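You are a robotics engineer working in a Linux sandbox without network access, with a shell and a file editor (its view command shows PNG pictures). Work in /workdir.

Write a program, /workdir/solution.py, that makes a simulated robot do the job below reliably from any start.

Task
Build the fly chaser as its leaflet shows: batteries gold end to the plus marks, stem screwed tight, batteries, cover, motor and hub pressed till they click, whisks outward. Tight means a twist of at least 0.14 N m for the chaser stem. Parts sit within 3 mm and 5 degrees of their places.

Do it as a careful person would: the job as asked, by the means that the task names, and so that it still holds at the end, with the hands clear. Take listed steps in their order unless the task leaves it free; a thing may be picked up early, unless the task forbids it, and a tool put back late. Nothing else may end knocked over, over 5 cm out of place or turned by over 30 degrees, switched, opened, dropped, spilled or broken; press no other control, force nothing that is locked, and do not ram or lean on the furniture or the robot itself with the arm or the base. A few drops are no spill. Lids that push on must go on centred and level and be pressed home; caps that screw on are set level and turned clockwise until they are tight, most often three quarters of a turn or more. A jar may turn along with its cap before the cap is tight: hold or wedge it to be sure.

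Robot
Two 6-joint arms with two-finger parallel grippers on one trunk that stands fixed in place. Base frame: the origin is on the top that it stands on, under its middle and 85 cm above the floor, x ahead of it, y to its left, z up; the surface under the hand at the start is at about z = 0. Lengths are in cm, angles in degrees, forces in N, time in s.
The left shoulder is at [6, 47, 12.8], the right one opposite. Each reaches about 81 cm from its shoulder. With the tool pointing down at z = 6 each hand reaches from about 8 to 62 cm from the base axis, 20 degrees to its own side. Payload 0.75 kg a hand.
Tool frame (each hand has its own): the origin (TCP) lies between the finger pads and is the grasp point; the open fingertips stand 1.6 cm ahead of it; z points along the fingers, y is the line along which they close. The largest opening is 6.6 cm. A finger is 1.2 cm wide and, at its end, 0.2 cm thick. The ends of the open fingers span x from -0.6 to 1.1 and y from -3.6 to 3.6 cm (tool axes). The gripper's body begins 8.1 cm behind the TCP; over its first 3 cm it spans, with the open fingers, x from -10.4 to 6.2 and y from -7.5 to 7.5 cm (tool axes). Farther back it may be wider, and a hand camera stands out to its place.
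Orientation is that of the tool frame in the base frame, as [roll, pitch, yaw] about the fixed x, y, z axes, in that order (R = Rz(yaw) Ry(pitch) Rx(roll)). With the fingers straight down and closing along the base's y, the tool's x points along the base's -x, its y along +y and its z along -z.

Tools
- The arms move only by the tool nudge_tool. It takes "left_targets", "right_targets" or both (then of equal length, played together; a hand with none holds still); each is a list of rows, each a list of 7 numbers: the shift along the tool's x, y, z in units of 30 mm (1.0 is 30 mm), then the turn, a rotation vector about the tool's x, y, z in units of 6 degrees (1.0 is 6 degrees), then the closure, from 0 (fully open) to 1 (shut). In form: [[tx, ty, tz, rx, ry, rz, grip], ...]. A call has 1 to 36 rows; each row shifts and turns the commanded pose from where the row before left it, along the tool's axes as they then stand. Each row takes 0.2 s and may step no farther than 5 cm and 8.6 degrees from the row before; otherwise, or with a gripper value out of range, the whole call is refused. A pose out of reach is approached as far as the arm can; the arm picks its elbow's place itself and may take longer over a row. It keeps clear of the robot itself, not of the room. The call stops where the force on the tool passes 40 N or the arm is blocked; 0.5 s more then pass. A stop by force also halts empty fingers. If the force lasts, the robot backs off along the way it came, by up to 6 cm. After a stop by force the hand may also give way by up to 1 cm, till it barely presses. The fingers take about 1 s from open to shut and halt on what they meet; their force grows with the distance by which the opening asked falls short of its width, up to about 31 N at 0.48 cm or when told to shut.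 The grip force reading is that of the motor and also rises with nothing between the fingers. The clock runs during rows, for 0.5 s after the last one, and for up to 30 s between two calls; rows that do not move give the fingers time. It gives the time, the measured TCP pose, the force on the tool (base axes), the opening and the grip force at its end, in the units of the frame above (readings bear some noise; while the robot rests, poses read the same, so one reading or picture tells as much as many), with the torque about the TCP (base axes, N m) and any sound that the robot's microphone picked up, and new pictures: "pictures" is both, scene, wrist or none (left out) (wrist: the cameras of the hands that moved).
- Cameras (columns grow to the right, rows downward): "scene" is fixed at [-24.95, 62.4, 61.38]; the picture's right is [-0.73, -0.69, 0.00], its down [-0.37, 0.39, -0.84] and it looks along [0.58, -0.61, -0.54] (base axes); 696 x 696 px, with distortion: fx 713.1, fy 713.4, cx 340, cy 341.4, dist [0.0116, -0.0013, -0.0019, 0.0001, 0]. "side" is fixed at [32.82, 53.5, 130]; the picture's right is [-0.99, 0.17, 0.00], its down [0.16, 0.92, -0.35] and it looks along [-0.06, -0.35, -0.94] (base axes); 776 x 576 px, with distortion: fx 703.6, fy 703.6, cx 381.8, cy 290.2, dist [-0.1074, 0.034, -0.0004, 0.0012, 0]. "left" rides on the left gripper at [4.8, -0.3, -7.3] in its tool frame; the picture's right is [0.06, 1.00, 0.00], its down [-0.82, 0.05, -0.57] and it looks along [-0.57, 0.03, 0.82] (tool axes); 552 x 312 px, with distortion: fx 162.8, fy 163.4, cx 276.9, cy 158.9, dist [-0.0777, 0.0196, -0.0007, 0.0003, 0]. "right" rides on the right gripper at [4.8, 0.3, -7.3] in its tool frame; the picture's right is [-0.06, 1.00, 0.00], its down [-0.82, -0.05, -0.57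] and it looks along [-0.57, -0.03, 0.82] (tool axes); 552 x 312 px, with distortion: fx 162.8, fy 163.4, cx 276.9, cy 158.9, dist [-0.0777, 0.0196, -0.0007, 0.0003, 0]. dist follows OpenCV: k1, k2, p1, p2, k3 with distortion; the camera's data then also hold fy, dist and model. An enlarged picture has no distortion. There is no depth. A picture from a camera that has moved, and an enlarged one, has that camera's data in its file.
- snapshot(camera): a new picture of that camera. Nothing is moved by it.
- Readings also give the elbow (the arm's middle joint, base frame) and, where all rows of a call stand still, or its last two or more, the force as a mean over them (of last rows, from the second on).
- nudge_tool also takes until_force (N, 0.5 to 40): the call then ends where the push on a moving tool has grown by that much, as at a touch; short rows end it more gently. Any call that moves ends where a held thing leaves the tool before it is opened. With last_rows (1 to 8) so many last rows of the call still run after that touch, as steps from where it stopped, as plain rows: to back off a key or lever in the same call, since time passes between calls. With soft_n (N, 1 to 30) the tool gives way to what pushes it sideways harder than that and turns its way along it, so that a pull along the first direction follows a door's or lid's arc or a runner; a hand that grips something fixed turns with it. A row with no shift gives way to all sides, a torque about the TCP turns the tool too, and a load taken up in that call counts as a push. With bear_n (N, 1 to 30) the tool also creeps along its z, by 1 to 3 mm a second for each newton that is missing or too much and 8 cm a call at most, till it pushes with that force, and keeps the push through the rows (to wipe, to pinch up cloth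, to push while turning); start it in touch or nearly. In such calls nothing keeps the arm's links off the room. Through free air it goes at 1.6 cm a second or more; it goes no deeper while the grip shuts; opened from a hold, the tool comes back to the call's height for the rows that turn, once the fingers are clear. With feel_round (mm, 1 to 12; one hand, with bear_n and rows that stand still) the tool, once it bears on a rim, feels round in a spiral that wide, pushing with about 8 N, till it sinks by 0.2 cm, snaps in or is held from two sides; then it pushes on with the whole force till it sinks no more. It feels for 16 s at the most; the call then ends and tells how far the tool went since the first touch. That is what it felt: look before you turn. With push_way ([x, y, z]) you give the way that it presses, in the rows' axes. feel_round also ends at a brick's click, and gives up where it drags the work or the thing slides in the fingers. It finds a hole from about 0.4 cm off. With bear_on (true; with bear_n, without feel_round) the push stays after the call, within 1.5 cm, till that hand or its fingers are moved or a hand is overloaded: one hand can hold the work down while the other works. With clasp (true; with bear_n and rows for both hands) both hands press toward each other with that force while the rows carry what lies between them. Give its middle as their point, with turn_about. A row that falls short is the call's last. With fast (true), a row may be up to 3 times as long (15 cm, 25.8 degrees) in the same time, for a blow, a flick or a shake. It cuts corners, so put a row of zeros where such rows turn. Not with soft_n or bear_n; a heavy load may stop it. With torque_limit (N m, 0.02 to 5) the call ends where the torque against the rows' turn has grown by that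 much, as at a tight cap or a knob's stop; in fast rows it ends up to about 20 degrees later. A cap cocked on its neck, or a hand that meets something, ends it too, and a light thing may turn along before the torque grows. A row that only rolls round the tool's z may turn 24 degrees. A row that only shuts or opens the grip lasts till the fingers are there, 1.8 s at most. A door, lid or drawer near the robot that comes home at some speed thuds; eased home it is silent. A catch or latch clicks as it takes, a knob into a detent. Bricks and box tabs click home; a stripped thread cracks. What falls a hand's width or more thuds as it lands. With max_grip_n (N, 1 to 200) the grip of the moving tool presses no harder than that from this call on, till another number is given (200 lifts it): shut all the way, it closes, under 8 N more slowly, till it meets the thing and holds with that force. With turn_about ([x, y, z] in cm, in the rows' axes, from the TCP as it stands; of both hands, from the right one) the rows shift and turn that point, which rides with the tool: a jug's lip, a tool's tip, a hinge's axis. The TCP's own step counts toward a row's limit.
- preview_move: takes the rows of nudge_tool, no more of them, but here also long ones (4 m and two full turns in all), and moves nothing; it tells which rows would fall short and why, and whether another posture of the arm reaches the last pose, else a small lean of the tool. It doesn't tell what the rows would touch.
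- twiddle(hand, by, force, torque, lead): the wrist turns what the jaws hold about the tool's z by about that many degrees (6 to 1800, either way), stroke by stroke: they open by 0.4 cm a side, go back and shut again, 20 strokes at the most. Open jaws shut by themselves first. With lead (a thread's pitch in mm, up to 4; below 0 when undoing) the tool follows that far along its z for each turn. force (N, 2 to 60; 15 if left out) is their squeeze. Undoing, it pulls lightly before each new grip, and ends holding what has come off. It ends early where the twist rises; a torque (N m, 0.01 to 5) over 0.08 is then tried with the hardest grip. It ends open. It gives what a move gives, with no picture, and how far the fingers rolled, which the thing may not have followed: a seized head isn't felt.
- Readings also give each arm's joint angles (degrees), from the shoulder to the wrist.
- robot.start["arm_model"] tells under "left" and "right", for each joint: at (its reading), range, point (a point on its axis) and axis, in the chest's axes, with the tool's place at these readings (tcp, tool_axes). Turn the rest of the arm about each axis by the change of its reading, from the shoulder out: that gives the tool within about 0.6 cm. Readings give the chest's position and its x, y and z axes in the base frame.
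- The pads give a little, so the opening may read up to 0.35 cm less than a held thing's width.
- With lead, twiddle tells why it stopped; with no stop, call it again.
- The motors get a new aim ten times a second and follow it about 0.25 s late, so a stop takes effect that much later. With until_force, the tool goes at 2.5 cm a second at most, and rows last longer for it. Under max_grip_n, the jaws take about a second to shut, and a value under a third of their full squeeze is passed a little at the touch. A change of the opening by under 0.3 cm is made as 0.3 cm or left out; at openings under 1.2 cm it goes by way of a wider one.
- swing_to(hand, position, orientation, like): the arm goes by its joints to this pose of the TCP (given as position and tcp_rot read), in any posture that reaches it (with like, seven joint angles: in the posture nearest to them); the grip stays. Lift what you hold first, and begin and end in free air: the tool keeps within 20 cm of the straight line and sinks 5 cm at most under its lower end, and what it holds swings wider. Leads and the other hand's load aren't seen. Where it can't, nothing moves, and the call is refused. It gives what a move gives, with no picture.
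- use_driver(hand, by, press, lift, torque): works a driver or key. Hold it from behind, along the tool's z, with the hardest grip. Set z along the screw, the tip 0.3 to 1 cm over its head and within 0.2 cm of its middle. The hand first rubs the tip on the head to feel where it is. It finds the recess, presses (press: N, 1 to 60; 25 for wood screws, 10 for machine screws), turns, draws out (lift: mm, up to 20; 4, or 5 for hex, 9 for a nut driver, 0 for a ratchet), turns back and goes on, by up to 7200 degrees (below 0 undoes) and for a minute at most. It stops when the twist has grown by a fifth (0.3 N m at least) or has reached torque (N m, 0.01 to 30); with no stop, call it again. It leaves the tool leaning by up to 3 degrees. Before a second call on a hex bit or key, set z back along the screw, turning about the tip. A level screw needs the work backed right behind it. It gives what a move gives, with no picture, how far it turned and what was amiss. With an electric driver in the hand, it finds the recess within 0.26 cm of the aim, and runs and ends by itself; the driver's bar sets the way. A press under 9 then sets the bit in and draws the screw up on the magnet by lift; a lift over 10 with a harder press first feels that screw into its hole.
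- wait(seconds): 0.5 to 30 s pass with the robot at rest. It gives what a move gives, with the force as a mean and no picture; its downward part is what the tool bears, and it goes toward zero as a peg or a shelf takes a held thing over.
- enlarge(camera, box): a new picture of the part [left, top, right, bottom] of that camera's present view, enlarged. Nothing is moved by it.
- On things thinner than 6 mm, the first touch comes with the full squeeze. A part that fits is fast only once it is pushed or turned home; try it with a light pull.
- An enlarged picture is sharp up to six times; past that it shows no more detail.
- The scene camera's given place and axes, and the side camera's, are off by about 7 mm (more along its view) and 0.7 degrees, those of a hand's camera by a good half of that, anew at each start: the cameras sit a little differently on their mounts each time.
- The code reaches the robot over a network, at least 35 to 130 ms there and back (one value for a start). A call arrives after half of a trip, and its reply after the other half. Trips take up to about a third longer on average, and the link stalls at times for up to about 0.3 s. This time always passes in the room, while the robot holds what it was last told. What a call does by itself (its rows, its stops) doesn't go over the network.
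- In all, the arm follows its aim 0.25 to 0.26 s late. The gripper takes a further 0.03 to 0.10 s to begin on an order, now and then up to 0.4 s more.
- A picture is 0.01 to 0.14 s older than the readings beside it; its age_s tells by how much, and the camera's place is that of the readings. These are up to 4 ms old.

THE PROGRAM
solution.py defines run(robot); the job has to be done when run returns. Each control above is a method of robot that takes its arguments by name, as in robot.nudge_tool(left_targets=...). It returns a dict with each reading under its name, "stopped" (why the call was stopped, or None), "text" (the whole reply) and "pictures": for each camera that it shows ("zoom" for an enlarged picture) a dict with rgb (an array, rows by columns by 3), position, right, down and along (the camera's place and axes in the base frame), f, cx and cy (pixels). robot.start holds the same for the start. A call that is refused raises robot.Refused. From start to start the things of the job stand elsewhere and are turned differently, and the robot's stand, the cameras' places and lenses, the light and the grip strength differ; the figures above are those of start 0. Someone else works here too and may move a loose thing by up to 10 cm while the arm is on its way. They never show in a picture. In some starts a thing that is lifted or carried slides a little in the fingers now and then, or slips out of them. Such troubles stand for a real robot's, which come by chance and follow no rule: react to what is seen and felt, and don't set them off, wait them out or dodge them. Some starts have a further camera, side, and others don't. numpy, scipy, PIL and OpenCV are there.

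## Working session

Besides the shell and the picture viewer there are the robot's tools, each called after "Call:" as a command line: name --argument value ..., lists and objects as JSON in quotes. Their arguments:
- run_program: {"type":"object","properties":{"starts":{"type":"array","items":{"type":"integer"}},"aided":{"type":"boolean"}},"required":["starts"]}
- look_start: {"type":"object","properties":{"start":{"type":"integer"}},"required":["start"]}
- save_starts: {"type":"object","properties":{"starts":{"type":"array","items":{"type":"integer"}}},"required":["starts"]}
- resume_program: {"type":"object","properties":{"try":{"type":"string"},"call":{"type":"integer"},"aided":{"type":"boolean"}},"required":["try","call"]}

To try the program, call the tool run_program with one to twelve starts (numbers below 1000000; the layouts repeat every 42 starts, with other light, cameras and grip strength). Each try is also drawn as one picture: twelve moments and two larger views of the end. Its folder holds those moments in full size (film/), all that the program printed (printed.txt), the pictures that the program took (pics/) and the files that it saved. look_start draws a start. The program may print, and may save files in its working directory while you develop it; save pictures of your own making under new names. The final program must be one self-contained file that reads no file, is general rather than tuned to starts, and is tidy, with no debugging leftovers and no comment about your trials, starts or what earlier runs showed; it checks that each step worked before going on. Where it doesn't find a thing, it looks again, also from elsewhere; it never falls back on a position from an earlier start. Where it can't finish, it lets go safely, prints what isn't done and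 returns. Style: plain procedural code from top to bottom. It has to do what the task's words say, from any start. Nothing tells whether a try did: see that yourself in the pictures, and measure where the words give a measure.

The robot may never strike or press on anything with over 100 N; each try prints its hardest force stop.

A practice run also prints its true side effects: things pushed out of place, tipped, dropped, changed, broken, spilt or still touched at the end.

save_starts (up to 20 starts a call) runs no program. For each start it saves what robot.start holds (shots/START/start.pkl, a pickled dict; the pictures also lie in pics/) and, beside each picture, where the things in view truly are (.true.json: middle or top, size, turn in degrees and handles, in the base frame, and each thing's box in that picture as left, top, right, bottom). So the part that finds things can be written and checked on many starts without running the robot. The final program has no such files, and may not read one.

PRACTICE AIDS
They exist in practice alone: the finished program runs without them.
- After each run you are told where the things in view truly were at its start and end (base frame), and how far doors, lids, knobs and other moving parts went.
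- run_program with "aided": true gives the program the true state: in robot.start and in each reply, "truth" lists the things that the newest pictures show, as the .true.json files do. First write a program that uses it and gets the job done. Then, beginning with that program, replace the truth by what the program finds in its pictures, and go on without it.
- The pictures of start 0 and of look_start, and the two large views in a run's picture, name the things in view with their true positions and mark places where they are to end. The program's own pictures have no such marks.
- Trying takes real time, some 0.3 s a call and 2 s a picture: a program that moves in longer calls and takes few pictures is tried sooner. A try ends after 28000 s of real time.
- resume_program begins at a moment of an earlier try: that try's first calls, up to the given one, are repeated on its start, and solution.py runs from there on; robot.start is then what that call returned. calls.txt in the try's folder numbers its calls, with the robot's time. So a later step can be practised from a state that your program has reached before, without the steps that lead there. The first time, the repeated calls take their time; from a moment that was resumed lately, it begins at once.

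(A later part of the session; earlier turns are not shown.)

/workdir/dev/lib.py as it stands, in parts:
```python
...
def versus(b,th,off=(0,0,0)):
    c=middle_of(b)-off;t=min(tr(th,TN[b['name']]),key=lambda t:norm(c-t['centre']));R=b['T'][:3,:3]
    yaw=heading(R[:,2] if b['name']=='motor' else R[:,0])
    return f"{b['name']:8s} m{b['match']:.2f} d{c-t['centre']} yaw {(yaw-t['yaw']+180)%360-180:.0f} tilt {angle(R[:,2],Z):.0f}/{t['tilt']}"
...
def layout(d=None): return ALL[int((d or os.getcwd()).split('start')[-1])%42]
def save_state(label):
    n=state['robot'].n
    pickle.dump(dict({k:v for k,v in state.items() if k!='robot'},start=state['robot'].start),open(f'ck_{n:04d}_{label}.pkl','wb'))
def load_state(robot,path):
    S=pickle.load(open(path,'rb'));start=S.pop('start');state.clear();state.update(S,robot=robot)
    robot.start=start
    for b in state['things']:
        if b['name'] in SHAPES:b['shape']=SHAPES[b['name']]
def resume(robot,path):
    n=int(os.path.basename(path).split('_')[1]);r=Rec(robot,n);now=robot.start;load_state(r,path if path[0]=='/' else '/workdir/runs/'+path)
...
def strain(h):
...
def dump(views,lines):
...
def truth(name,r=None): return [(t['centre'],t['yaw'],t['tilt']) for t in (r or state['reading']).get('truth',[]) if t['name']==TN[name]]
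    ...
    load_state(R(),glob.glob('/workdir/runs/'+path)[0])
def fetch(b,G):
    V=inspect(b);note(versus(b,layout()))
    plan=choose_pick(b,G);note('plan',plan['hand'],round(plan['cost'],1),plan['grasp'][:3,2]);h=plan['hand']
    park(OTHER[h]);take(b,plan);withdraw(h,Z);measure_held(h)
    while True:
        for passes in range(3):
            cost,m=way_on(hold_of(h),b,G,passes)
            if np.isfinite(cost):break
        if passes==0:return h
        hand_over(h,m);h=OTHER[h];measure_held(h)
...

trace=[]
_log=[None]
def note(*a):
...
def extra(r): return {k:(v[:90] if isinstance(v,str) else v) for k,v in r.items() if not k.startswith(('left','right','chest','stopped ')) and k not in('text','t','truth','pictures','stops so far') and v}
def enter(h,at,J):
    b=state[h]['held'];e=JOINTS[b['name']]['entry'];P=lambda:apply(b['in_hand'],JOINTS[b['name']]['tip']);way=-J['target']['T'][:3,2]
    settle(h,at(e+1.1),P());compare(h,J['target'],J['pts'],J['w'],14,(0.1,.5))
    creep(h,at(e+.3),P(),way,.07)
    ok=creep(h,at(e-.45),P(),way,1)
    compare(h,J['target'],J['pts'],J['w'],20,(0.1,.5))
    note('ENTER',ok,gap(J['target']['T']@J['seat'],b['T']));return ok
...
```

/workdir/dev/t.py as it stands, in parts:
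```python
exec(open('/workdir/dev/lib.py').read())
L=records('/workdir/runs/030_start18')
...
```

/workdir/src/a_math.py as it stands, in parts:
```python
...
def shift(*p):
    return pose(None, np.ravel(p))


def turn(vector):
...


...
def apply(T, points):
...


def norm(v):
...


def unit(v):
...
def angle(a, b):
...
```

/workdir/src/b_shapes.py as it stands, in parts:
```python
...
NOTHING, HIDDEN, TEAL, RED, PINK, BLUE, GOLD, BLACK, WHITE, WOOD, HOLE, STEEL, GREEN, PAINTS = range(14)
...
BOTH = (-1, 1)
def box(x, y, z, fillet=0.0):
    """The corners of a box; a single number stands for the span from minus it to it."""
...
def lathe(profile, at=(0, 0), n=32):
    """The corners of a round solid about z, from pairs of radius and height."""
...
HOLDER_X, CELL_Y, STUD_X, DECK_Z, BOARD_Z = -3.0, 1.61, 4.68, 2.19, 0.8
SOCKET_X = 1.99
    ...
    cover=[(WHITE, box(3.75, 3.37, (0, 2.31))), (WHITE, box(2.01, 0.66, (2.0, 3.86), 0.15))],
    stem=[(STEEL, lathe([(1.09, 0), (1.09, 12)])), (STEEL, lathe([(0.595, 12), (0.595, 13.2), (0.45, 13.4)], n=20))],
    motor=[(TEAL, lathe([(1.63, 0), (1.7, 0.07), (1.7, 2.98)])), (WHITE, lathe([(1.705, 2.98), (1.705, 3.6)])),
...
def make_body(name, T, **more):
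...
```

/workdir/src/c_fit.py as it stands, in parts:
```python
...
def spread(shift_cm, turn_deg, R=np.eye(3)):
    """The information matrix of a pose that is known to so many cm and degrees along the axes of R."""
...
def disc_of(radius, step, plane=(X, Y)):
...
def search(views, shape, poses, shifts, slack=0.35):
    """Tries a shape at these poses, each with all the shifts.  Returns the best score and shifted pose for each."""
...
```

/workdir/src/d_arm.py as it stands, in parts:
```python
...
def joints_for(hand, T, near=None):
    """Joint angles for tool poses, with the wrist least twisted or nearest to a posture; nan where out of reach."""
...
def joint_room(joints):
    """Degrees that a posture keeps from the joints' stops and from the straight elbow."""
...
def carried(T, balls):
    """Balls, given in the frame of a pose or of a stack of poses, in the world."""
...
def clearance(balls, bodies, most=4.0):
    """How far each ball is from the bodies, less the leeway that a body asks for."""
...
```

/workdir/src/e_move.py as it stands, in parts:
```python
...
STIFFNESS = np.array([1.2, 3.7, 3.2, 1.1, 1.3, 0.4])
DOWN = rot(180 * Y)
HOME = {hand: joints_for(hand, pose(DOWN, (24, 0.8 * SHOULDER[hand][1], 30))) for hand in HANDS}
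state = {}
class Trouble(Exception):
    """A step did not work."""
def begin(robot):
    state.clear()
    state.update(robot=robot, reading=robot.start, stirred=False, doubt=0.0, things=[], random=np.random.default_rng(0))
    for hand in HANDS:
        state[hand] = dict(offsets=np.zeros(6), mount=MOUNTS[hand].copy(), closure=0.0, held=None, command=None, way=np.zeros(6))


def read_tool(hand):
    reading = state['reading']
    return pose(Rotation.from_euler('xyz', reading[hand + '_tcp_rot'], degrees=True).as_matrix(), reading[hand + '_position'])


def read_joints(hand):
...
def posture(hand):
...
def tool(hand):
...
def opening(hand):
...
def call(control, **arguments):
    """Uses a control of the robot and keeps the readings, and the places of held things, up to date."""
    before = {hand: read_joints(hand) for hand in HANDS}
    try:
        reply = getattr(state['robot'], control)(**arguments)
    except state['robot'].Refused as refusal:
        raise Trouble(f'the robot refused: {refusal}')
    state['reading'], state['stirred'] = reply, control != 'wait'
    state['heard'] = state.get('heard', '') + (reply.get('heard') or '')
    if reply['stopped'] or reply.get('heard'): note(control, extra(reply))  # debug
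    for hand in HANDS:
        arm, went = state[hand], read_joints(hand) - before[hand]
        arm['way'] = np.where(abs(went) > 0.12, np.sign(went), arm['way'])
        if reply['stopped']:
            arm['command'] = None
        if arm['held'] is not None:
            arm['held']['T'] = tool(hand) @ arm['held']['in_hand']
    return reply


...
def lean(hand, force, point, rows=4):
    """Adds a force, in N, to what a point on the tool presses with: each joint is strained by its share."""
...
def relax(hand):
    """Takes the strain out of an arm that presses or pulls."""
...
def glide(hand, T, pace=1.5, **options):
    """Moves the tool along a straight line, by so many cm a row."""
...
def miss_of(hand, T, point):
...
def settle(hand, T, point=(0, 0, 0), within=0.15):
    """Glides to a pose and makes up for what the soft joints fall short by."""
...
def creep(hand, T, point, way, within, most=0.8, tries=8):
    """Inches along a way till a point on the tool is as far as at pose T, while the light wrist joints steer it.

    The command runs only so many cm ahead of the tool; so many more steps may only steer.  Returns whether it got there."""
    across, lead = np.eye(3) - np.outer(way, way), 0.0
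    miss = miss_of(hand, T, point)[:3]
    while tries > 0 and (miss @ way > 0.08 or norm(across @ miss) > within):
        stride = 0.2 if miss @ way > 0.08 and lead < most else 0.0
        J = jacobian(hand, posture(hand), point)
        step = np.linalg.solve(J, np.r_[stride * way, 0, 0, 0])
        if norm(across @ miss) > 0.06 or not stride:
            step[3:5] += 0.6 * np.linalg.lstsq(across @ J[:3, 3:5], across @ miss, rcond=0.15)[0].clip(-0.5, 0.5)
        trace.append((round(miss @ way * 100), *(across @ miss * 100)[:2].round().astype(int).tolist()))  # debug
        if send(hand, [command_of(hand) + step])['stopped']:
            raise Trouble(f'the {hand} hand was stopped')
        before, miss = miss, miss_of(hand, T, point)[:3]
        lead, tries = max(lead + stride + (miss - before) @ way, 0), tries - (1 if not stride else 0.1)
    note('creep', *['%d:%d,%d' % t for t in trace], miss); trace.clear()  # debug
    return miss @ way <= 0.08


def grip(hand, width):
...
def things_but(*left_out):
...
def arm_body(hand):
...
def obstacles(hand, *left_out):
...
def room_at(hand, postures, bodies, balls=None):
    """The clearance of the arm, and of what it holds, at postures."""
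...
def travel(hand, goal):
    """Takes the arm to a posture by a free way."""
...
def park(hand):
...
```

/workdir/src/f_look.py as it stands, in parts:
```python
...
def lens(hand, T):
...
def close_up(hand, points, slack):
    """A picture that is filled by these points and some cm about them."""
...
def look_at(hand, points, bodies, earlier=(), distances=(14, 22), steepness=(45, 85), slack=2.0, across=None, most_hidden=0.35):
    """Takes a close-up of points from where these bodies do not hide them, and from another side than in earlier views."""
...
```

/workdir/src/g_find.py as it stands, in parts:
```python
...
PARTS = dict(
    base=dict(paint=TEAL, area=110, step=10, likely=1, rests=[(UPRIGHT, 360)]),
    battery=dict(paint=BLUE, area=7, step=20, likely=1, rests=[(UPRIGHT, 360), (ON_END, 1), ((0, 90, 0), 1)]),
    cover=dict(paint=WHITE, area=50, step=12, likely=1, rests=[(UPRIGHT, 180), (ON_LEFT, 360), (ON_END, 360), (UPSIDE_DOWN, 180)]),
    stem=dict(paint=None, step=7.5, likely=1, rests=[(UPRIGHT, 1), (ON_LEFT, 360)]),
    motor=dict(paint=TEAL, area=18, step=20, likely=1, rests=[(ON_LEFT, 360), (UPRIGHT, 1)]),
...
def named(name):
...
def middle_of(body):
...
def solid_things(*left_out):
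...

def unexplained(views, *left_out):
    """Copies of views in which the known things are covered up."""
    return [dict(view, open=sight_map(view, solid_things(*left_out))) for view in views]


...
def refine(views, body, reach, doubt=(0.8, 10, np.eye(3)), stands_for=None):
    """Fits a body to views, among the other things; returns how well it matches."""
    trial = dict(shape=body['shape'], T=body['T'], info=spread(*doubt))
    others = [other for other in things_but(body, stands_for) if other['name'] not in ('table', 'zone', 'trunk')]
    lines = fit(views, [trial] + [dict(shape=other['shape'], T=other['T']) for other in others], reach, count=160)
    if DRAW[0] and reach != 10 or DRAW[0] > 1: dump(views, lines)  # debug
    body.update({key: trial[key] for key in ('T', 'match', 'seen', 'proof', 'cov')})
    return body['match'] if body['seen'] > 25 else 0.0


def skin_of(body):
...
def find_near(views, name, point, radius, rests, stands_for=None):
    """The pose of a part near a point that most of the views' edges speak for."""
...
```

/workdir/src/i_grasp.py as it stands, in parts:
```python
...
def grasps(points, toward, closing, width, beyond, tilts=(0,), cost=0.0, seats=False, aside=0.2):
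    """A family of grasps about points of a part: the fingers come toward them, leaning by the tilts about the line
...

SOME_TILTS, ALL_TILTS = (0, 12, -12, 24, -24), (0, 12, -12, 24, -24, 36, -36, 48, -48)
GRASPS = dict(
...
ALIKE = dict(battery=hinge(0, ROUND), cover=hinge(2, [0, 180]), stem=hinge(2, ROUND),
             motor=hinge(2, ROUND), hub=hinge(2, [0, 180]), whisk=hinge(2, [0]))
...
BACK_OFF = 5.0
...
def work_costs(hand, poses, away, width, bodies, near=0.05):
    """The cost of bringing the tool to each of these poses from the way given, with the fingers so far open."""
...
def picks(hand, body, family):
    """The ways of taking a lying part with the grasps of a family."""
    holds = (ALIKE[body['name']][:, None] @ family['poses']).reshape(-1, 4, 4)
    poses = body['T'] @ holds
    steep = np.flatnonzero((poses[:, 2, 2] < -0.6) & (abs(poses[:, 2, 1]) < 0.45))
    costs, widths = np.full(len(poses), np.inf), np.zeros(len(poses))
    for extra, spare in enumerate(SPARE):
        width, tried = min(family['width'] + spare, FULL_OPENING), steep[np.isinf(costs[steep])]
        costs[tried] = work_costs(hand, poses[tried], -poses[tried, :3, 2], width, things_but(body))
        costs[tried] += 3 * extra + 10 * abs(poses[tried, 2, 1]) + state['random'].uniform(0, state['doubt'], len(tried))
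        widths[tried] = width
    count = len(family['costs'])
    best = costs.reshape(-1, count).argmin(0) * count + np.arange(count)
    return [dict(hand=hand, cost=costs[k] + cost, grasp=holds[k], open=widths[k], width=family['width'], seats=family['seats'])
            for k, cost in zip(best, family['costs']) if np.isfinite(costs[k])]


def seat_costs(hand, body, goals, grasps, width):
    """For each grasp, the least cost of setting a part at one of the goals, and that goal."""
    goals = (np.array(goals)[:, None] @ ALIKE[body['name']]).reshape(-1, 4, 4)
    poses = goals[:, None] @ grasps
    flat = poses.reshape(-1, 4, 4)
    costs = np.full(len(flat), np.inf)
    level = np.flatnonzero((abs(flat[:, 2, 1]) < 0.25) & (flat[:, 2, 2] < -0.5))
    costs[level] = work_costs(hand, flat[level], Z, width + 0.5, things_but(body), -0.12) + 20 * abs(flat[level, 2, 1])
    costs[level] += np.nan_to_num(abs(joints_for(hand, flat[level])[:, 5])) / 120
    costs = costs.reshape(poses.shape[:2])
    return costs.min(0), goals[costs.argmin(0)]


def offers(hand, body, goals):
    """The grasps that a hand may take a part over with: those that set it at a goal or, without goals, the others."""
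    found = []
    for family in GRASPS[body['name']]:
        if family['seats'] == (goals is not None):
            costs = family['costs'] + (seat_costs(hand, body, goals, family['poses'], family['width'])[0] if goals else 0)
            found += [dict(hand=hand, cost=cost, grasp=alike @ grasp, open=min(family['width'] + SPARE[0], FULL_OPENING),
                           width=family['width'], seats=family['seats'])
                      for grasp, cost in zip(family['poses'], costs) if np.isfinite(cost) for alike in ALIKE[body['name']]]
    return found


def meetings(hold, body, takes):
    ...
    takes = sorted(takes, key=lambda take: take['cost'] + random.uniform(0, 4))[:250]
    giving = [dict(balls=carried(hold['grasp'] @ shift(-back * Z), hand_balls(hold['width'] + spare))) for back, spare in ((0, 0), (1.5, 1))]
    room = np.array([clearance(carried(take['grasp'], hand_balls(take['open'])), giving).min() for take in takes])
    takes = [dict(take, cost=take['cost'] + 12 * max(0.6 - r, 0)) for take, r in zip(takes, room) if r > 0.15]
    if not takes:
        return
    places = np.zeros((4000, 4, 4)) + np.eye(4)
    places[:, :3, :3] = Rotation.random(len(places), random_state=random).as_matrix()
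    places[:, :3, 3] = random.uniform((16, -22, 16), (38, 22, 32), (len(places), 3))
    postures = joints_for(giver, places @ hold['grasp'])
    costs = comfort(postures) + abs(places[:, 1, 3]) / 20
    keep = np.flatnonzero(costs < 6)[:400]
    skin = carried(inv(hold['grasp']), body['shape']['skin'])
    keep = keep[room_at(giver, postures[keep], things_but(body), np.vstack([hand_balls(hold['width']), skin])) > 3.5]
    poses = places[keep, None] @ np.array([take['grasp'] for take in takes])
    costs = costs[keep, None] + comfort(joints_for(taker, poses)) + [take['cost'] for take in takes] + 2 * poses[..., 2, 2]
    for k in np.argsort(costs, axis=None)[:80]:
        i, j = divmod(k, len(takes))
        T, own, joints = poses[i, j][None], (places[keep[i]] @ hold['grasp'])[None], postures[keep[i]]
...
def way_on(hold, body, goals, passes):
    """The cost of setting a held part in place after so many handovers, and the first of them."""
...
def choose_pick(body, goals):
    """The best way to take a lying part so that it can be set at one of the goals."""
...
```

```bash
cd /workdir; python - <<'E'
s=open('src/b_shapes.py').read()
s=s.replace("""(STEEL, lathe([(0.595, 12), (0.595, 13.2), (0.45, 13.4)], n=20))],""","""(HOLE, lathe([(0.44, -0.005), (0.44, 1)], n=16)),
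          (STEEL, lathe([(0.595, 12), (0.595, 13.15), (0.54, 13.31), (0.4, 13.4)], n=20))],""")
open('src/b_shapes.py','w').write(s)

s=open('src/i_grasp.py').read()
a=s.index("SOME_TILTS, ALL_TILTS =");b=s.index("ROUND = ")
s=s[:a]+'''def clear_of_hand(name, family):
    """The grasps of a family that keep the part away from the gripper's body and its camera."""
    keep = clearance(carried(family['poses'], HAND_BALLS), [make_body(name, np.eye(4))]).min(1) > 2.6
    return dict(family, poses=family['poses'][keep], costs=family['costs'][keep])


SOME_TILTS, ALL_TILTS = (0, 12, -12, 24, -24), (0, 12, -12, 24, -24, 36, -36, 48, -48)
GRASPS = {name: [clear_of_hand(name, family) for family in families] for name, families in dict(
    battery=[grasps([(0, 0, 0)], -Z, Y, 1.44, 0.8, ALL_TILTS, seats=True),
             grasps([(1.7, 0, 0), (-1.7, 0, 0)], -Z, Y, 1.44, 0.8, ALL_TILTS, 3)] + [
        grasps([(1.8 * k, 0, 0)], -k * X, Y, 1.44, 0.7, SOME_TILTS, 5) for k in BOTH],
    cover=[grasps([(0, 0, 3.3)], -Z, Y, 1.32, 0.75, SOME_TILTS + (36, -36), seats=True)] + [
        grasps([(0, 3.27 * k, 0.8)], Z, Y, 0.2, 0.8, ALL_TILTS, 5) for k in BOTH] + [
        grasps([(1.3 * k, 0, 3.3)], -k * X, Y, 1.32, 0.7, (0,), 5) for k in BOTH],
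    stem=[grasps([(0, 0, 10)], -Z, Y, 2.18, 1.2, SOME_TILTS, seats=True),
          grasps([(0, 0, 8.5), (0, 0, 6), (0, 0, 4)], -X, Y, 2.18, 1.0, ALL_TILTS, 1, seats=True)],
    motor=[grasps([(0, 0, 2.6)], -Z, Y, 3.4, 1.2, SOME_TILTS, seats=True),
           grasps([(0, 0, 2.3), (0, 0, 1.2)], -X, Y, 3.4, 1.0, ALL_TILTS, 1, seats=True)],
    hub=[grasps([(0, 0, 0.85)], -Z, Y, 1.79, 0.65, SOME_TILTS + (36, -36), seats=True),
         grasps([(2.1, 0, 0.8)], Z, Y, 1.44, 0.6, SOME_TILTS, 3)] + [
        grasps([(2.1, 0, 0.8)], k * Y, Z, 1.59, 0.6, SOME_TILTS, 3) for k in BOTH] + [
        grasps([(2.1, 0, 0.8)], -X, closing, 1.5, 0.6, SOME_TILTS, 4) for closing in (Y, Z)],
    whisk=[grasps([(0, 0, 0.85)], -Z, Y, 1.4, 0.65, SOME_TILTS + (36, -36), seats=True)] + [
        grasps([(3.5, 0, 1), (5, 0, 1), (7, 0, 1)], k * Y, Z, 0.18, 0.7, SOME_TILTS, 3) for k in BOTH] + [
        grasps([(3, 0, 1), (4.5, 0, 1)], k * Z, Y, 1.6, 0.7, SOME_TILTS, 5) for k in BOTH] + [
        grasps([(0, 0, -0.65)], Z, closing, 0.8, 0.5, SOME_TILTS, 3) for closing in (X, Y)]).items()}
'''+s[b:]
s=s.replace("(poses[:, 2, 2] < -0.6)","(poses[:, 2, 2] < -0.35)")
s=s.replace('''    level = np.flatnonzero((abs(flat[:, 2, 1]) < 0.25) & (flat[:, 2, 2] < -0.5))
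    costs[level] = work_costs(hand, flat[level], Z, width + 0.5, things_but(body), -0.12) + 20 * abs(flat[level, 2, 1])
    costs[level] += np.nan_to_num(abs(joints_for(hand, flat[level])[:, 5])) / 120
''','''    level = np.flatnonzero((abs(flat[:, 2, 1]) < 0.25) & (flat[:, 2, 2] < 0.1))
    costs[level] = 20 * abs(flat[level, 2, 1]) + 4 * (1 + flat[level, 2, 2]) + state['random'].uniform(0, state['doubt'], len(level))
    for away in (Z + 0 * flat[:, :3, 2], -flat[:, :3, 2]):
        costs[level] += work_costs(hand, flat[level], away[level], width + 0.5, things_but(body), -0.12) / 2
        level = level[np.isfinite(costs[level])]
    costs[level] += abs(joints_for(hand, flat[level])[:, 5]) / 120
''')
s=s.replace("        if family['seats'] == (goals is not None):\n","        if family['seats'] or goals is None:\n")
s=s.replace('''those that set it at a goal or, without goals, the others.''','''those that set it at a goal or, without goals, all.''')
s=s.replace("random.uniform((16, -22, 16), (38, 22, 32)","random.uniform((18, -22, 12), (38, 22, 30)").replace("abs(places[:, 1, 3]) / 20","abs(places[:, 1, 3]) / 20 + (places[:, 2, 3] - 12) / 8")
open('src/i_grasp.py','w').write(s)

s=open('src/e_move.py').read()
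s=s.replace('''            step[3:5] += 0.6 * np.linalg.lstsq(across @ J[:3, 3:5], across @ miss, rcond=0.15)[0].clip(-0.5, 0.5)
''','''            step += NIMBLE * np.linalg.lstsq(across @ J[:3] * NIMBLE, 0.6 * unit(across @ miss) * min(norm(across @ miss), 0.3))[0]
''')
s=s.replace("DOWN = rot","NIMBLE = np.array([0.1, 0.08, 0.2, 1, 1, 0])\nDOWN = rot")
s=s.replace('''        if arm['held'] is not None:
            arm['held']['T'] = tool(hand) @ arm['held']['in_hand']
    return reply
''','''    for hand in HANDS:
        body = state[hand]['held']
        if body is not None:
            body['T'] = tool(hand) @ body['in_hand']
            if opening(hand) < body['width'] - 0.7 or f'({hand} hand): the held thing left' in (reply['stopped'] or ''):
                state[hand]['held'], body['lost'] = None, True
                raise Trouble(f"the {body['name']} slipped out of the fingers")
    return reply
''')
s=s.replace("state.get('heard', '') + (reply.get('heard') or '')","state['heard'] + (reply.get('heard') or '')").replace("doubt=0.0, things","doubt=0.0, heard='', things")
open('src/e_move.py','w').write(s)
s=open('dev/lib.py').read()
s=s.replace("state.update(S,robot=robot)","state.update(dict(heard=''),**S,robot=robot)")
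a=s.index('def fetch(');b=s.index('trace=[]');c=s.index('def enter(');d=s.index('DRAW=')
s=s[:a]+s[b:c]+s[d:]
open('dev/lib.py','w').write(s)
E
cat > src/j_hold.py <<'E'


# ---------------------------------------------------------------------------
# Taking and holding parts
# ---------------------------------------------------------------------------

def holder():
    return next((hand for hand in HANDS if state[hand]['held'] is not None), None)


def nearest_hand(point):
    return min(HANDS, key=lambda hand: norm(SHOULDER[hand] - point))


def two_views(hand, body, steepness=(40, 85), most_hidden=0.35):
    """Close-ups of a part from two sides, and not along it if it is long."""
    spans, views = np.ptp(body['shape']['points'], axis=0), []
    length = body['T'][:3, spans.argmax()] if spans.max() > 2.5 * np.median(spans) else None
    grip(hand, FULL_OPENING)
    for _ in range(2):
        views.append(look_at(hand, skin_of(body), solid_things(body), views, np.add((12, 18), 0.6 * spans.max()),
                             steepness, 2.2, length, most_hidden))
    return views


def best_fit(views, body, poses, doubt, reach):
    """Fits a body from where it is thought to be and from other poses, and keeps the best.  Returns how well that matches."""
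    trials = [dict(body, T=T) for T in [body['T'], *poses]]
    for trial, step in product(trials, (reach, 7)):
        trial['match'] = refine(views, trial, step, doubt, body)
    body.update(max(trials, key=lambda trial: trial['proof'] + 0.05 * abs(trial['proof']) * (trial is trials[0])))
    return body['match']


def inspect(body):
    """Looks at a lying part closely and finds its pose afresh."""
    hand = nearest_hand(middle_of(body))
    park(OTHER[hand])
    views = two_views(hand, body)
    found = find_near(views, body['name'], middle_of(body), 2.0, PARTS[body['name']]['rests'], body)
    if best_fit(views, body, [found['T']] if found else [], (0.5, 5), 14) < 0.45:
        body['lost'] = True
        raise Trouble(f"the {body['name']} is not where it was seen")
    note(versus(body, layout()))  # debug


def measure_held(hand, views=(), leeway=0.1):
    """Finds how a part sits in the fingers; it may have slid between them or pivoted about their tips."""
    body, T = state[hand]['held'], tool(hand)
    if not views:
        skin = skin_of(body)
        near = norm(skin - T[:3, 3]) < 6
        views = [close_up(hand, points, 1.5) for points in ([skin] if near.all() else [skin[near], skin])]
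    before, pinch = body['T'], T @ shift(0.2, 0, 1.2)
    poses = [pinch @ turn(pivot * Y) @ inv(pinch) @ body['T'] for pivot in range(-40, 41, 5)]
    found = search(views, body['shape'], poses, disc_of(2.0, 0.2, (T[:3, 0], T[:3, 2])), 0.15 + leeway / 2)
    found = [guess for _, guess in sorted(found, key=lambda guess: -guess[0])[:3]]
    match = best_fit(views, body, found, (np.add((0.2, 0, 0.2), leeway), (2, 5, 2), T[:3, :3]), 20)
    note('held', match, gap(inv(T) @ before, inv(T) @ body['T']))  # debug
    if match < 0.4:
        body['T'] = before
        raise Trouble(f"the {body['name']} does not show in the fingers")
    body['in_hand'] = inv(tool(hand)) @ body['T']


def approach(hand, T, away):
    """Travels to where the tool can glide to a pose against a way, as near to it as there is room for."""
    goal = joints_for(hand, T)
    postures = joints_for(hand, np.array([shift(far * away) @ T for far in BACK_OFF + np.arange(0, 9, 2)]), goal)
    postures = postures[np.cumprod((joint_room(postures) > 1) & (abs(postures - goal).max(1) < 60)) > 0]
    if not len(postures):
        raise Trouble('the place is out of reach')
    room = room_at(hand, postures, obstacles(hand))
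    travel(hand, postures[np.argmax(np.minimum(room, 2.2) - 0.03 * np.arange(len(room)))])


def withdraw(hand, away, least=BACK_OFF):
    """Glides along a way till the arm has room about it."""
    poses = np.array([shift(far * away) @ tool(hand) for far in least + np.arange(-3, 9, 1.5)])
    postures = joints_for(hand, poses, posture(hand))
    keep = np.cumprod((joint_room(postures) > 1) & (abs(postures - posture(hand)).max(1) < 60)) > 0
    if keep.any():
        room = np.minimum(room_at(hand, postures[keep], obstacles(hand)), 2.2)
        glide(hand, poses[np.argmax(room - 0.03 * abs(np.arange(len(room)) - 2))], 1.0)


def reach_for(body, plan):
    """Brings a hand to a grasp, having checked on the way in that the part is where it was seen."""
    hand = plan['hand']
    grip(hand, plan['open'])
    T = body['T'] @ plan['grasp']
    approach(hand, T, -T[:3, 2])
    glide(hand, T @ shift(-3.2 * Z))
    skin, check = skin_of(body), dict(body)
    view = close_up(hand, skin[norm(skin - T[:3, 3]) < 7], 1.2)
    for reach in (24, 8):
        match = refine([view], check, reach, (0.2, 1.5), body)
    note('hover', match, gap(body['T'], check['T']))  # debug
    if match < 0.38 or norm(gap(T, check['T'] @ plan['grasp'])[:3]) > 0.8:
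        raise Trouble(f"the {body['name']} is not where it was seen")
    T = check['T'] @ plan['grasp']
    settle(hand, T @ shift(-1.8 * Z))
    creep(hand, T, 1.5 * Z, T[:3, 2], 0.12, tries=4)
    note('at', gap(T, tool(hand)))  # debug
    return check['T']


def take(body, plan):
    hand, seen = plan['hand'], reach_for(body, plan)
    in_hand = inv(tool(hand)) @ seen
    grip(hand, 0)
    note('shut', opening(hand), state['reading'][hand + '_grip_force'])  # debug
    if not -0.33 < opening(hand) - plan['width'] < 0.3:
        grip(hand, plan['open'])
        raise Trouble(f"the fingers missed the {body['name']}")
    state[OTHER[hand]]['held'], state[hand]['held'] = None, body
    body.update(T=tool(hand) @ in_hand, in_hand=in_hand, width=plan['width'], seats=plan['seats'])


def let_go(hand, spare=0.9):
    """Opens the fingers a little and draws them back."""
    state[hand]['held'] = None
    grip(hand, opening(hand) + spare)
    withdraw(hand, -tool(hand)[:3, 2])


def pick_up(body, goals):
    inspect(body)
    plan = choose_pick(body, goals)
    note('plan', plan['hand'], plan['cost'], plan['grasp'][:3, 3], plan['grasp'][:3, 2], plan['open'] - plan['width'])  # debug
    park(OTHER[plan['hand']])
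    take(body, plan)
    withdraw(plan['hand'], Z)


def hand_over(giver, meeting):
    """The other hand looks at the held part and takes it, and the giver draws back."""
    taker, body = OTHER[giver], state[giver]['held']
    note('meet', meeting['cost'], meeting['grasp'][:3, 3], meeting['grasp'][:3, 2])  # debug
    park(taker)
    travel(giver, meeting['posture'])
    before = body['in_hand']
    measure_held(giver)
    measure_held(giver, two_views(taker, body, (-20, 85), 0.6), 0.4)
    change = gap(before @ meeting['grasp'], body['in_hand'] @ meeting['grasp'])
    T, bodies = (body['T'] @ meeting['grasp'])[None], things_but(body) + [arm_body(giver)]
    if norm(change[:3]) > 0.6 and np.isinf(work_costs(taker, T, -T[:, :3, 2], meeting['open'], bodies)[0]):
        raise Trouble(f"the {body['name']} has slid in the fingers")
    take(body, meeting)
    let_go(giver, 1.3)
    park(giver)


def pass_on(goals):
    """Passes the held part from hand to hand till it is held so that it can be set at one of the goals."""
    for _ in range(4):
        hand = holder()
        body = state[hand]['held']
        measure_held(hand)
        hold = dict(hand=hand, grasp=inv(body['in_hand']), width=body['width'], seats=body['seats'])
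        ways = (way_on(hold, body, goals, passes) for passes in range(3))
        cost, meeting = next((way for way in ways if np.isfinite(way[0])), (np.inf, None))
        if np.isinf(cost):
            break
        if meeting is None:
            return hand
        hand_over(hand, meeting)
    raise Trouble('the part cannot be set in place as it is held')
E
cat > src/j_seat.py <<'E'


# ---------------------------------------------------------------------------
# Setting parts in their places
# ---------------------------------------------------------------------------

# For each part: what it goes on, its seats there, how far over a seat it begins to enter, the point that enters first,
# the space to watch as it does so, and the top that the fingertips press on, with how far apart they are for that.
JOINTS = dict(
    battery=dict(on='base', seats=[shift(HOLDER_X, k * CELL_Y, 3.28) for k in BOTH], entry=1.2, tip=(0, 0, 0),
                 space=box(3.5, 2, (-1, 3)), top=0.65, span=0.6),
    cover=dict(on='base', seats=[shift(HOLDER_X, 0, DECK_Z)], entry=2.01, tip=(0, 0, 0),
               space=box(4, 3.6, (0, 5.5)), top=3.86, span=0.4),
    stem=dict(on='base', seats=[shift(STUD_X, 0, 2.49)], entry=1.36, tip=(0, 0, 0), space=box(2, 2, (-1, 4.5))),
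    motor=dict(on='stem', seats=[shift(0, 0, 12)], entry=1.4, tip=(0, 0, 0), space=box(1.8, 1.8, (-3.5, 7.5)), top=4.48, span=1.5),
    hub=dict(on='motor', seats=[shift(0, 0, 4.48)], entry=1.2, tip=(0, 0, 0), space=box(2.7, 1.7, (-3, 4)), top=1.59, span=1.0),
    whisk=dict(on='hub', seats=[turn(a * Z) @ shift(SOCKET_X, 0, 1.59) for a in (0, 180)], entry=1.21, tip=(0, 0, -1.2),
               space=box((-4.5, 3), 1.5, (-2.5, 4)), top=1.6, span=0.3))


def chaser():
    """The base and what is fixed on it."""
    return [body for body in state['things'] if body['name'] == 'base' or body.get('fixed')]


def move_chaser(body, T):
    """Puts a piece of the chaser at a pose, and the others with it."""
    change = T @ inv(body['T'])
    for piece in chaser():
        piece['T'] = change @ piece['T']


def place_watcher(hand, points):
    """Puts the other hand's camera where it sees these points from the side; False if there is no such place."""
    own = dict(T=lens(hand, tool(hand))['T'])
    with suppress(Trouble):
        grip(OTHER[hand], FULL_OPENING)
        look_at(OTHER[hand], points, [], [own], (13, 24), (8, 45), across=np.cross(tool(hand)[:3, 1], Z), most_hidden=0.6)
        return True
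    return False


def compare(hand, target, points, watched, reach, doubt):
    """Measures the held part and what it goes on in the same pictures."""
    part, T = state[hand]['held'], tool(hand)
    views, rigs = [close_up(hand, points, 0.6)], []
    if watched:
        view = close_up(OTHER[hand], points, 1.0)
        view['rig'] = dict(T=view['T'], info=spread(0.4, 0.25))
        views, rigs = views + [view], [view['rig']]
    held = dict(shape=part['shape'], T=part['T'], prior=part['T'], info=spread((0.15, 0.05, 0.15), (1, 2.5, 1), T[:3, :3]))
    fixed = dict(shape=target['shape'], T=target['T'], prior=target['T'], info=spread(*doubt))
    for step in (reach, 9):
        lines = fit(views, [held, fixed] + surroundings(part, target), step, rigs)
    note('cmp', held['match'], fixed['match'], 'held', gap(inv(T) @ part['T'], inv(T) @ held['T']), 'on', gap(target['T'], fixed['T']))  # debug
    dump(views, lines)  # debug
    if min(held['match'], fixed['match']) < 0.4:
        raise Trouble(f"the {part['name']} and the {target['name']} do not show as they should")
    part.update(T=held['T'], in_hand=inv(tool(hand)) @ held['T'])
    move_chaser(target, fixed['T'])


def misfit(part, place):
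    """How far a part's tip is beside and over its place, and by how many degrees the part is turned from it."""
    tip = JOINTS[part['name']]['tip']
    miss, axes = apply(inv(place) @ part['T'], tip) - tip, dict(battery=[0], stem=[2], motor=[2]).get(part['name'], [0, 2])
    turned = min(max(angle(part['T'][:3, k], (place @ alike)[:3, k]) for k in axes) for alike in ALIKE[part['name']])
    note('misfit', miss, turned)  # debug
    return norm(miss[:2]), miss[2], turned


def push(hand, T, point, way, most):
    """Presses along a way with growing force till something clicks, or the tool gets farther than pose T by sliding."""
    creep(hand, T, point, way, 1, 0.6, 2)
    for _ in range(0, most, 3):
        note('push', miss_of(hand, T, point), strain(hand)[:17])  # debug
        if 'snap' in state['heard'] or miss_of(hand, T, point)[:3] @ way < -0.35 or lean(hand, 3 * way, point)['stopped']:
            break
    relax(hand)


def set_in(hand, target, seat):
    """Lowers the held part into its seat on the target, watching from two sides, and lets go of it."""
    part = state[hand]['held']
    joint = JOINTS[part['name']]
    entry, way = joint['entry'], -target['T'][:3, 2]
    cost, goals = seat_costs(hand, part, [target['T'] @ seat], inv(part['in_hand'])[None], part['width'])
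    seat = inv(target['T']) @ goals[0]

    def over(height):
        return target['T'] @ shift(height * Z) @ seat @ inv(part['in_hand']), apply(part['in_hand'], joint['tip'])

    park(OTHER[hand])
    approach(hand, over(entry + 0.5)[0], Z)
    measure_held(hand)
    glide(hand, over(entry + 2.2)[0])
    points = apply(target['T'] @ seat, joint['space'])
    watched = place_watcher(hand, points)
    compare(hand, target, points, watched, 24, (0.4, 1.5))
    for _ in range(4):
        settle(hand, *over(entry + 1.1))
        compare(hand, target, points, watched, 14, (0.1, 0.5))
        state['heard'] = ''
        creep(hand, *over(entry + 0.3), way, 0.07, tries=6)
        creep(hand, *over(entry - 0.5), way, 1)
        compare(hand, target, points, watched, 20, (0.1, 0.5))
        aside, above, turned = misfit(part, target['T'] @ seat)
        if aside < 0.2 and above < entry - 0.25 and turned < 6:
            break
        glide(hand, shift(-2 * way) @ tool(hand), 0.5)
        measure_held(hand)
    else:
        raise Trouble(f"the {part['name']} does not go in")
    firm = angle(tool(hand)[:3, 2], way) < 30 and part['name'] not in ('stem', 'whisk')
    push(hand, *over(0), way, 24 if firm else 3)
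    part['clicked'] = 'snap' in state['heard']
    let_go(hand)
E
python - <<'E'
s=open('/workdir/src/g_find.py').read()
s=s.replace('''def unexplained(''','''def surroundings(*left_out):
    """The shapes and poses of the things that may hide others."""
    return [dict(shape=body['shape'], T=body['T']) for body in things_but(*left_out) if body['name'] not in ('table', 'zone', 'trunk')]


def unexplained(''')
s=s.replace('''    others = [other for other in things_but(body, stands_for) if other['name'] not in ('table', 'zone', 'trunk')]
    lines = fit(views, [trial] + [dict(shape=other['shape'], T=other['T']) for other in others], reach, count=160)
''','''    lines = fit(views, [trial] + surroundings(body, stands_for), reach, count=160)
''')
open('/workdir/src/g_find.py','w').write(s)
E
cat > solution.py <<'E'
exec(open('/workdir/dev/lib.py').read())
def run(robot):
    resume(robot,glob.glob('/workdir/runs/031_start18/ck*cover*')[0])
    for b in named('battery')+named('cover'):b['fixed']=True
    base=named('base')[0];b=named('stem')[0];seat=JOINTS['stem']['seats'][0];G=[base['T']@seat]
    pick_up(b,G);h=pass_on(G);save_state('held')
    set_in(h,base,seat);save_state('set');note(truth('stem'))
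E
```

```text
(no output)
```

Call:
resume_program --try "031_start18" --call 400 --aided true

```text
start 18: the program ran to its end; ended at 440 s after 80 calls; force stops 0; side effects: none; picture: runs/037_start18/film.png
truly, at the start (base frame, cm): fly chaser base middle [29.7, 2.5, 2.9], turned 115.0 degrees; pink fly whisk middle [32.2, 22.4, 2.4], turned -90.0 degrees; pink fly whisk middle [43.5, 20.4, 0.9], turned -70.0 degrees; chaser battery middle [23.1, 35.1, 0.7], turned -14.0 degrees; chaser battery middle [24.8, 21.6, 1.7], turned -89.0 degrees; battery cover middle [23.1, -15.7, 2.8], turned -27.0 degrees; chaser stem middle [37.7, -14.0, 7.5], turned 90.0 degrees; motor head middle [40.3, 5.4, 2.4], turned -134.0 degrees; red rotor hub middle [23.0, -24.9, 1.6], turned 140.0 degrees; market dial scale pan middle [62.9, 24.2, 20.3], slid to -0.0 (shut 0.0, open 1.6); cookie can lid middle [26.8, 39.2, 0.2], turned 93.0 degrees; market dial scale middle [62.6, 24.3, 8.5], turned -101.0 degrees; small parts board middle [32.2, 1.0, 1.6], turned -90.0 degrees; label printer roll cover middle [58.3, 42.0, 10.4], turned to -0.0 degrees (shut 0.0, open 100.0); label printer middle [53.2, 42.0, 5.1], turned -90.0 degrees; empty cookie can middle [27.0, 49.0, 5.0], turned 90.0 degrees
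truly, at the end (base frame, cm): fly chaser base middle [29.5, 2.4, 2.9], turned 116.0 degrees; pink fly whisk middle [32.2, 22.4, 2.4], turned -90.0 degrees; pink fly whisk middle [43.6, 20.4, 0.9], turned -69.0 degrees; battery cover middle [30.8, -0.3, 5.0], turned 116.0 degrees; chaser stem middle [27.5, 6.6, 10.6], turned 173.0 degrees; motor head middle [40.2, 5.4, 2.4], turned -134.0 degrees; red rotor hub middle [23.0, -24.9, 1.6], turned 140.0 degrees; small parts board middle [32.2, 1.0, 1.6], turned -90.0 degrees; cookie can lid middle [26.8, 39.3, 0.2], turned 92.0 degrees; fly chaser leaflet middle [56.8, -9.6, 13.3], turned -92.0 degrees; market dial scale pan middle [62.9, 24.2, 20.3], slid to -0.0 (shut 0.0, open 1.6); empty cookie can middle [27.0, 49.0, 5.0], turned 90.0 degrees; market dial scale middle [62.6, 24.3, 8.5], turned -101.0 degrees; label printer print button middle [51.0, 39.5, 7.8], slid to -0.0 (shut 0.0, open 0.2)
truly, parts that move: market dial scale pan slides from 0 (shut) to 16 (open) mm: -0 at the start, -0 to -0 on the way, -0 at the end; label printer roll cover turns from 0 (shut) to 100 (open) degrees: -0 at the start, -0 to -0 on the way, -0 at the end; label printer print button slides from 0 (shut) to 2 (open) mm: -0 at the start, -0 to -0 on the way, -0 at the end; can seamer lifting lever turns from 0 (shut) to 50 (open) degrees: 0 at the start, 0 to 0 on the way, 0 at the end; impulse bag sealer press arm turns from -24 (shut) to 0 (open) degrees: -24 at the start, -24 to -24 on the way, -24 at the end
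```

```bash
cd /workdir; cat runs/037_start18/log.txt; ls runs/037_start18/ck*
```

```text
411 stem     m0.56 d[-1.09  0.27  0.28] yaw -96 tilt 1/0
411 plan right 1.65 [ 0.09 -0.02 10.51] [ 0.2  -0.04 -0.98] 1.8
417 hover 0.54 [-0.1  -0.02 -0.04  0.21  0.4   0.46]
421 creep 188:-4,0 162:-10,1 61:9,2 [-0.04  0.04 -0.02]
421 at [ 0.03 -0.05  0.01  0.1  -0.5   0.32]
422 shut 2.02 32.8
426 held 0.66 [-0.02  0.02  0.13 -0.57 -0.07 -1.05]
431 held 0.57 [ 0.01 -0.01 -0.02  0.15 -0.04  0.53]
441 cmp 0.58 0.73 held [-0.01  0.02 -0.02 -0.06 -0.02  0.21] on [-0.13 -0.14  0.08 -0.91  1.63  0.04]
448 cmp 0.57 0.75 held [ 0.01  0.   -0.02 -0.01  0.08  0.04] on [ 0.02 -0.   -0.    0.13 -0.16  0.21]
461 creep 159:-6,15 152:-7,10 119:4,7 96:3,5 84:3,6 85:-1,-4 74:-3,-12 13:4,0 15:1,-9 -22:8,6 -21:8,6 -20:9,7 -18:9,6 [-0.01  0.04  0.05]
467 creep 75:-3,3 47:-25,-2 48:-13,-10 47:-13,-9 48:4,-12 10:6,3 [0.08 0.06 0.13]
470 cmp 0.57 0.78 held [-0.04 -0.03  0.04  0.31 -0.34  0.48] on [-0.   -0.   -0.03  0.15 -0.03 -0.15]
470 misfit [-0.02  0.04  0.71] 1.17
476 creep 71:2,1 55:6,-13 55:4,-15 55:5,-15 54:2,-17 54:0,-20 [ 0.23 -0.07 -0.51]
476 push [ 0.23 -0.07 -0.51 -1.23  1.07 -0.22] F[-4. -9. -6.] de
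480 [([27.5, 6.6, 10.6], 173.0, 0)]
runs/037_start18/ck_0426_held.pkl
runs/037_start18/ck_0480_set.pkl
```

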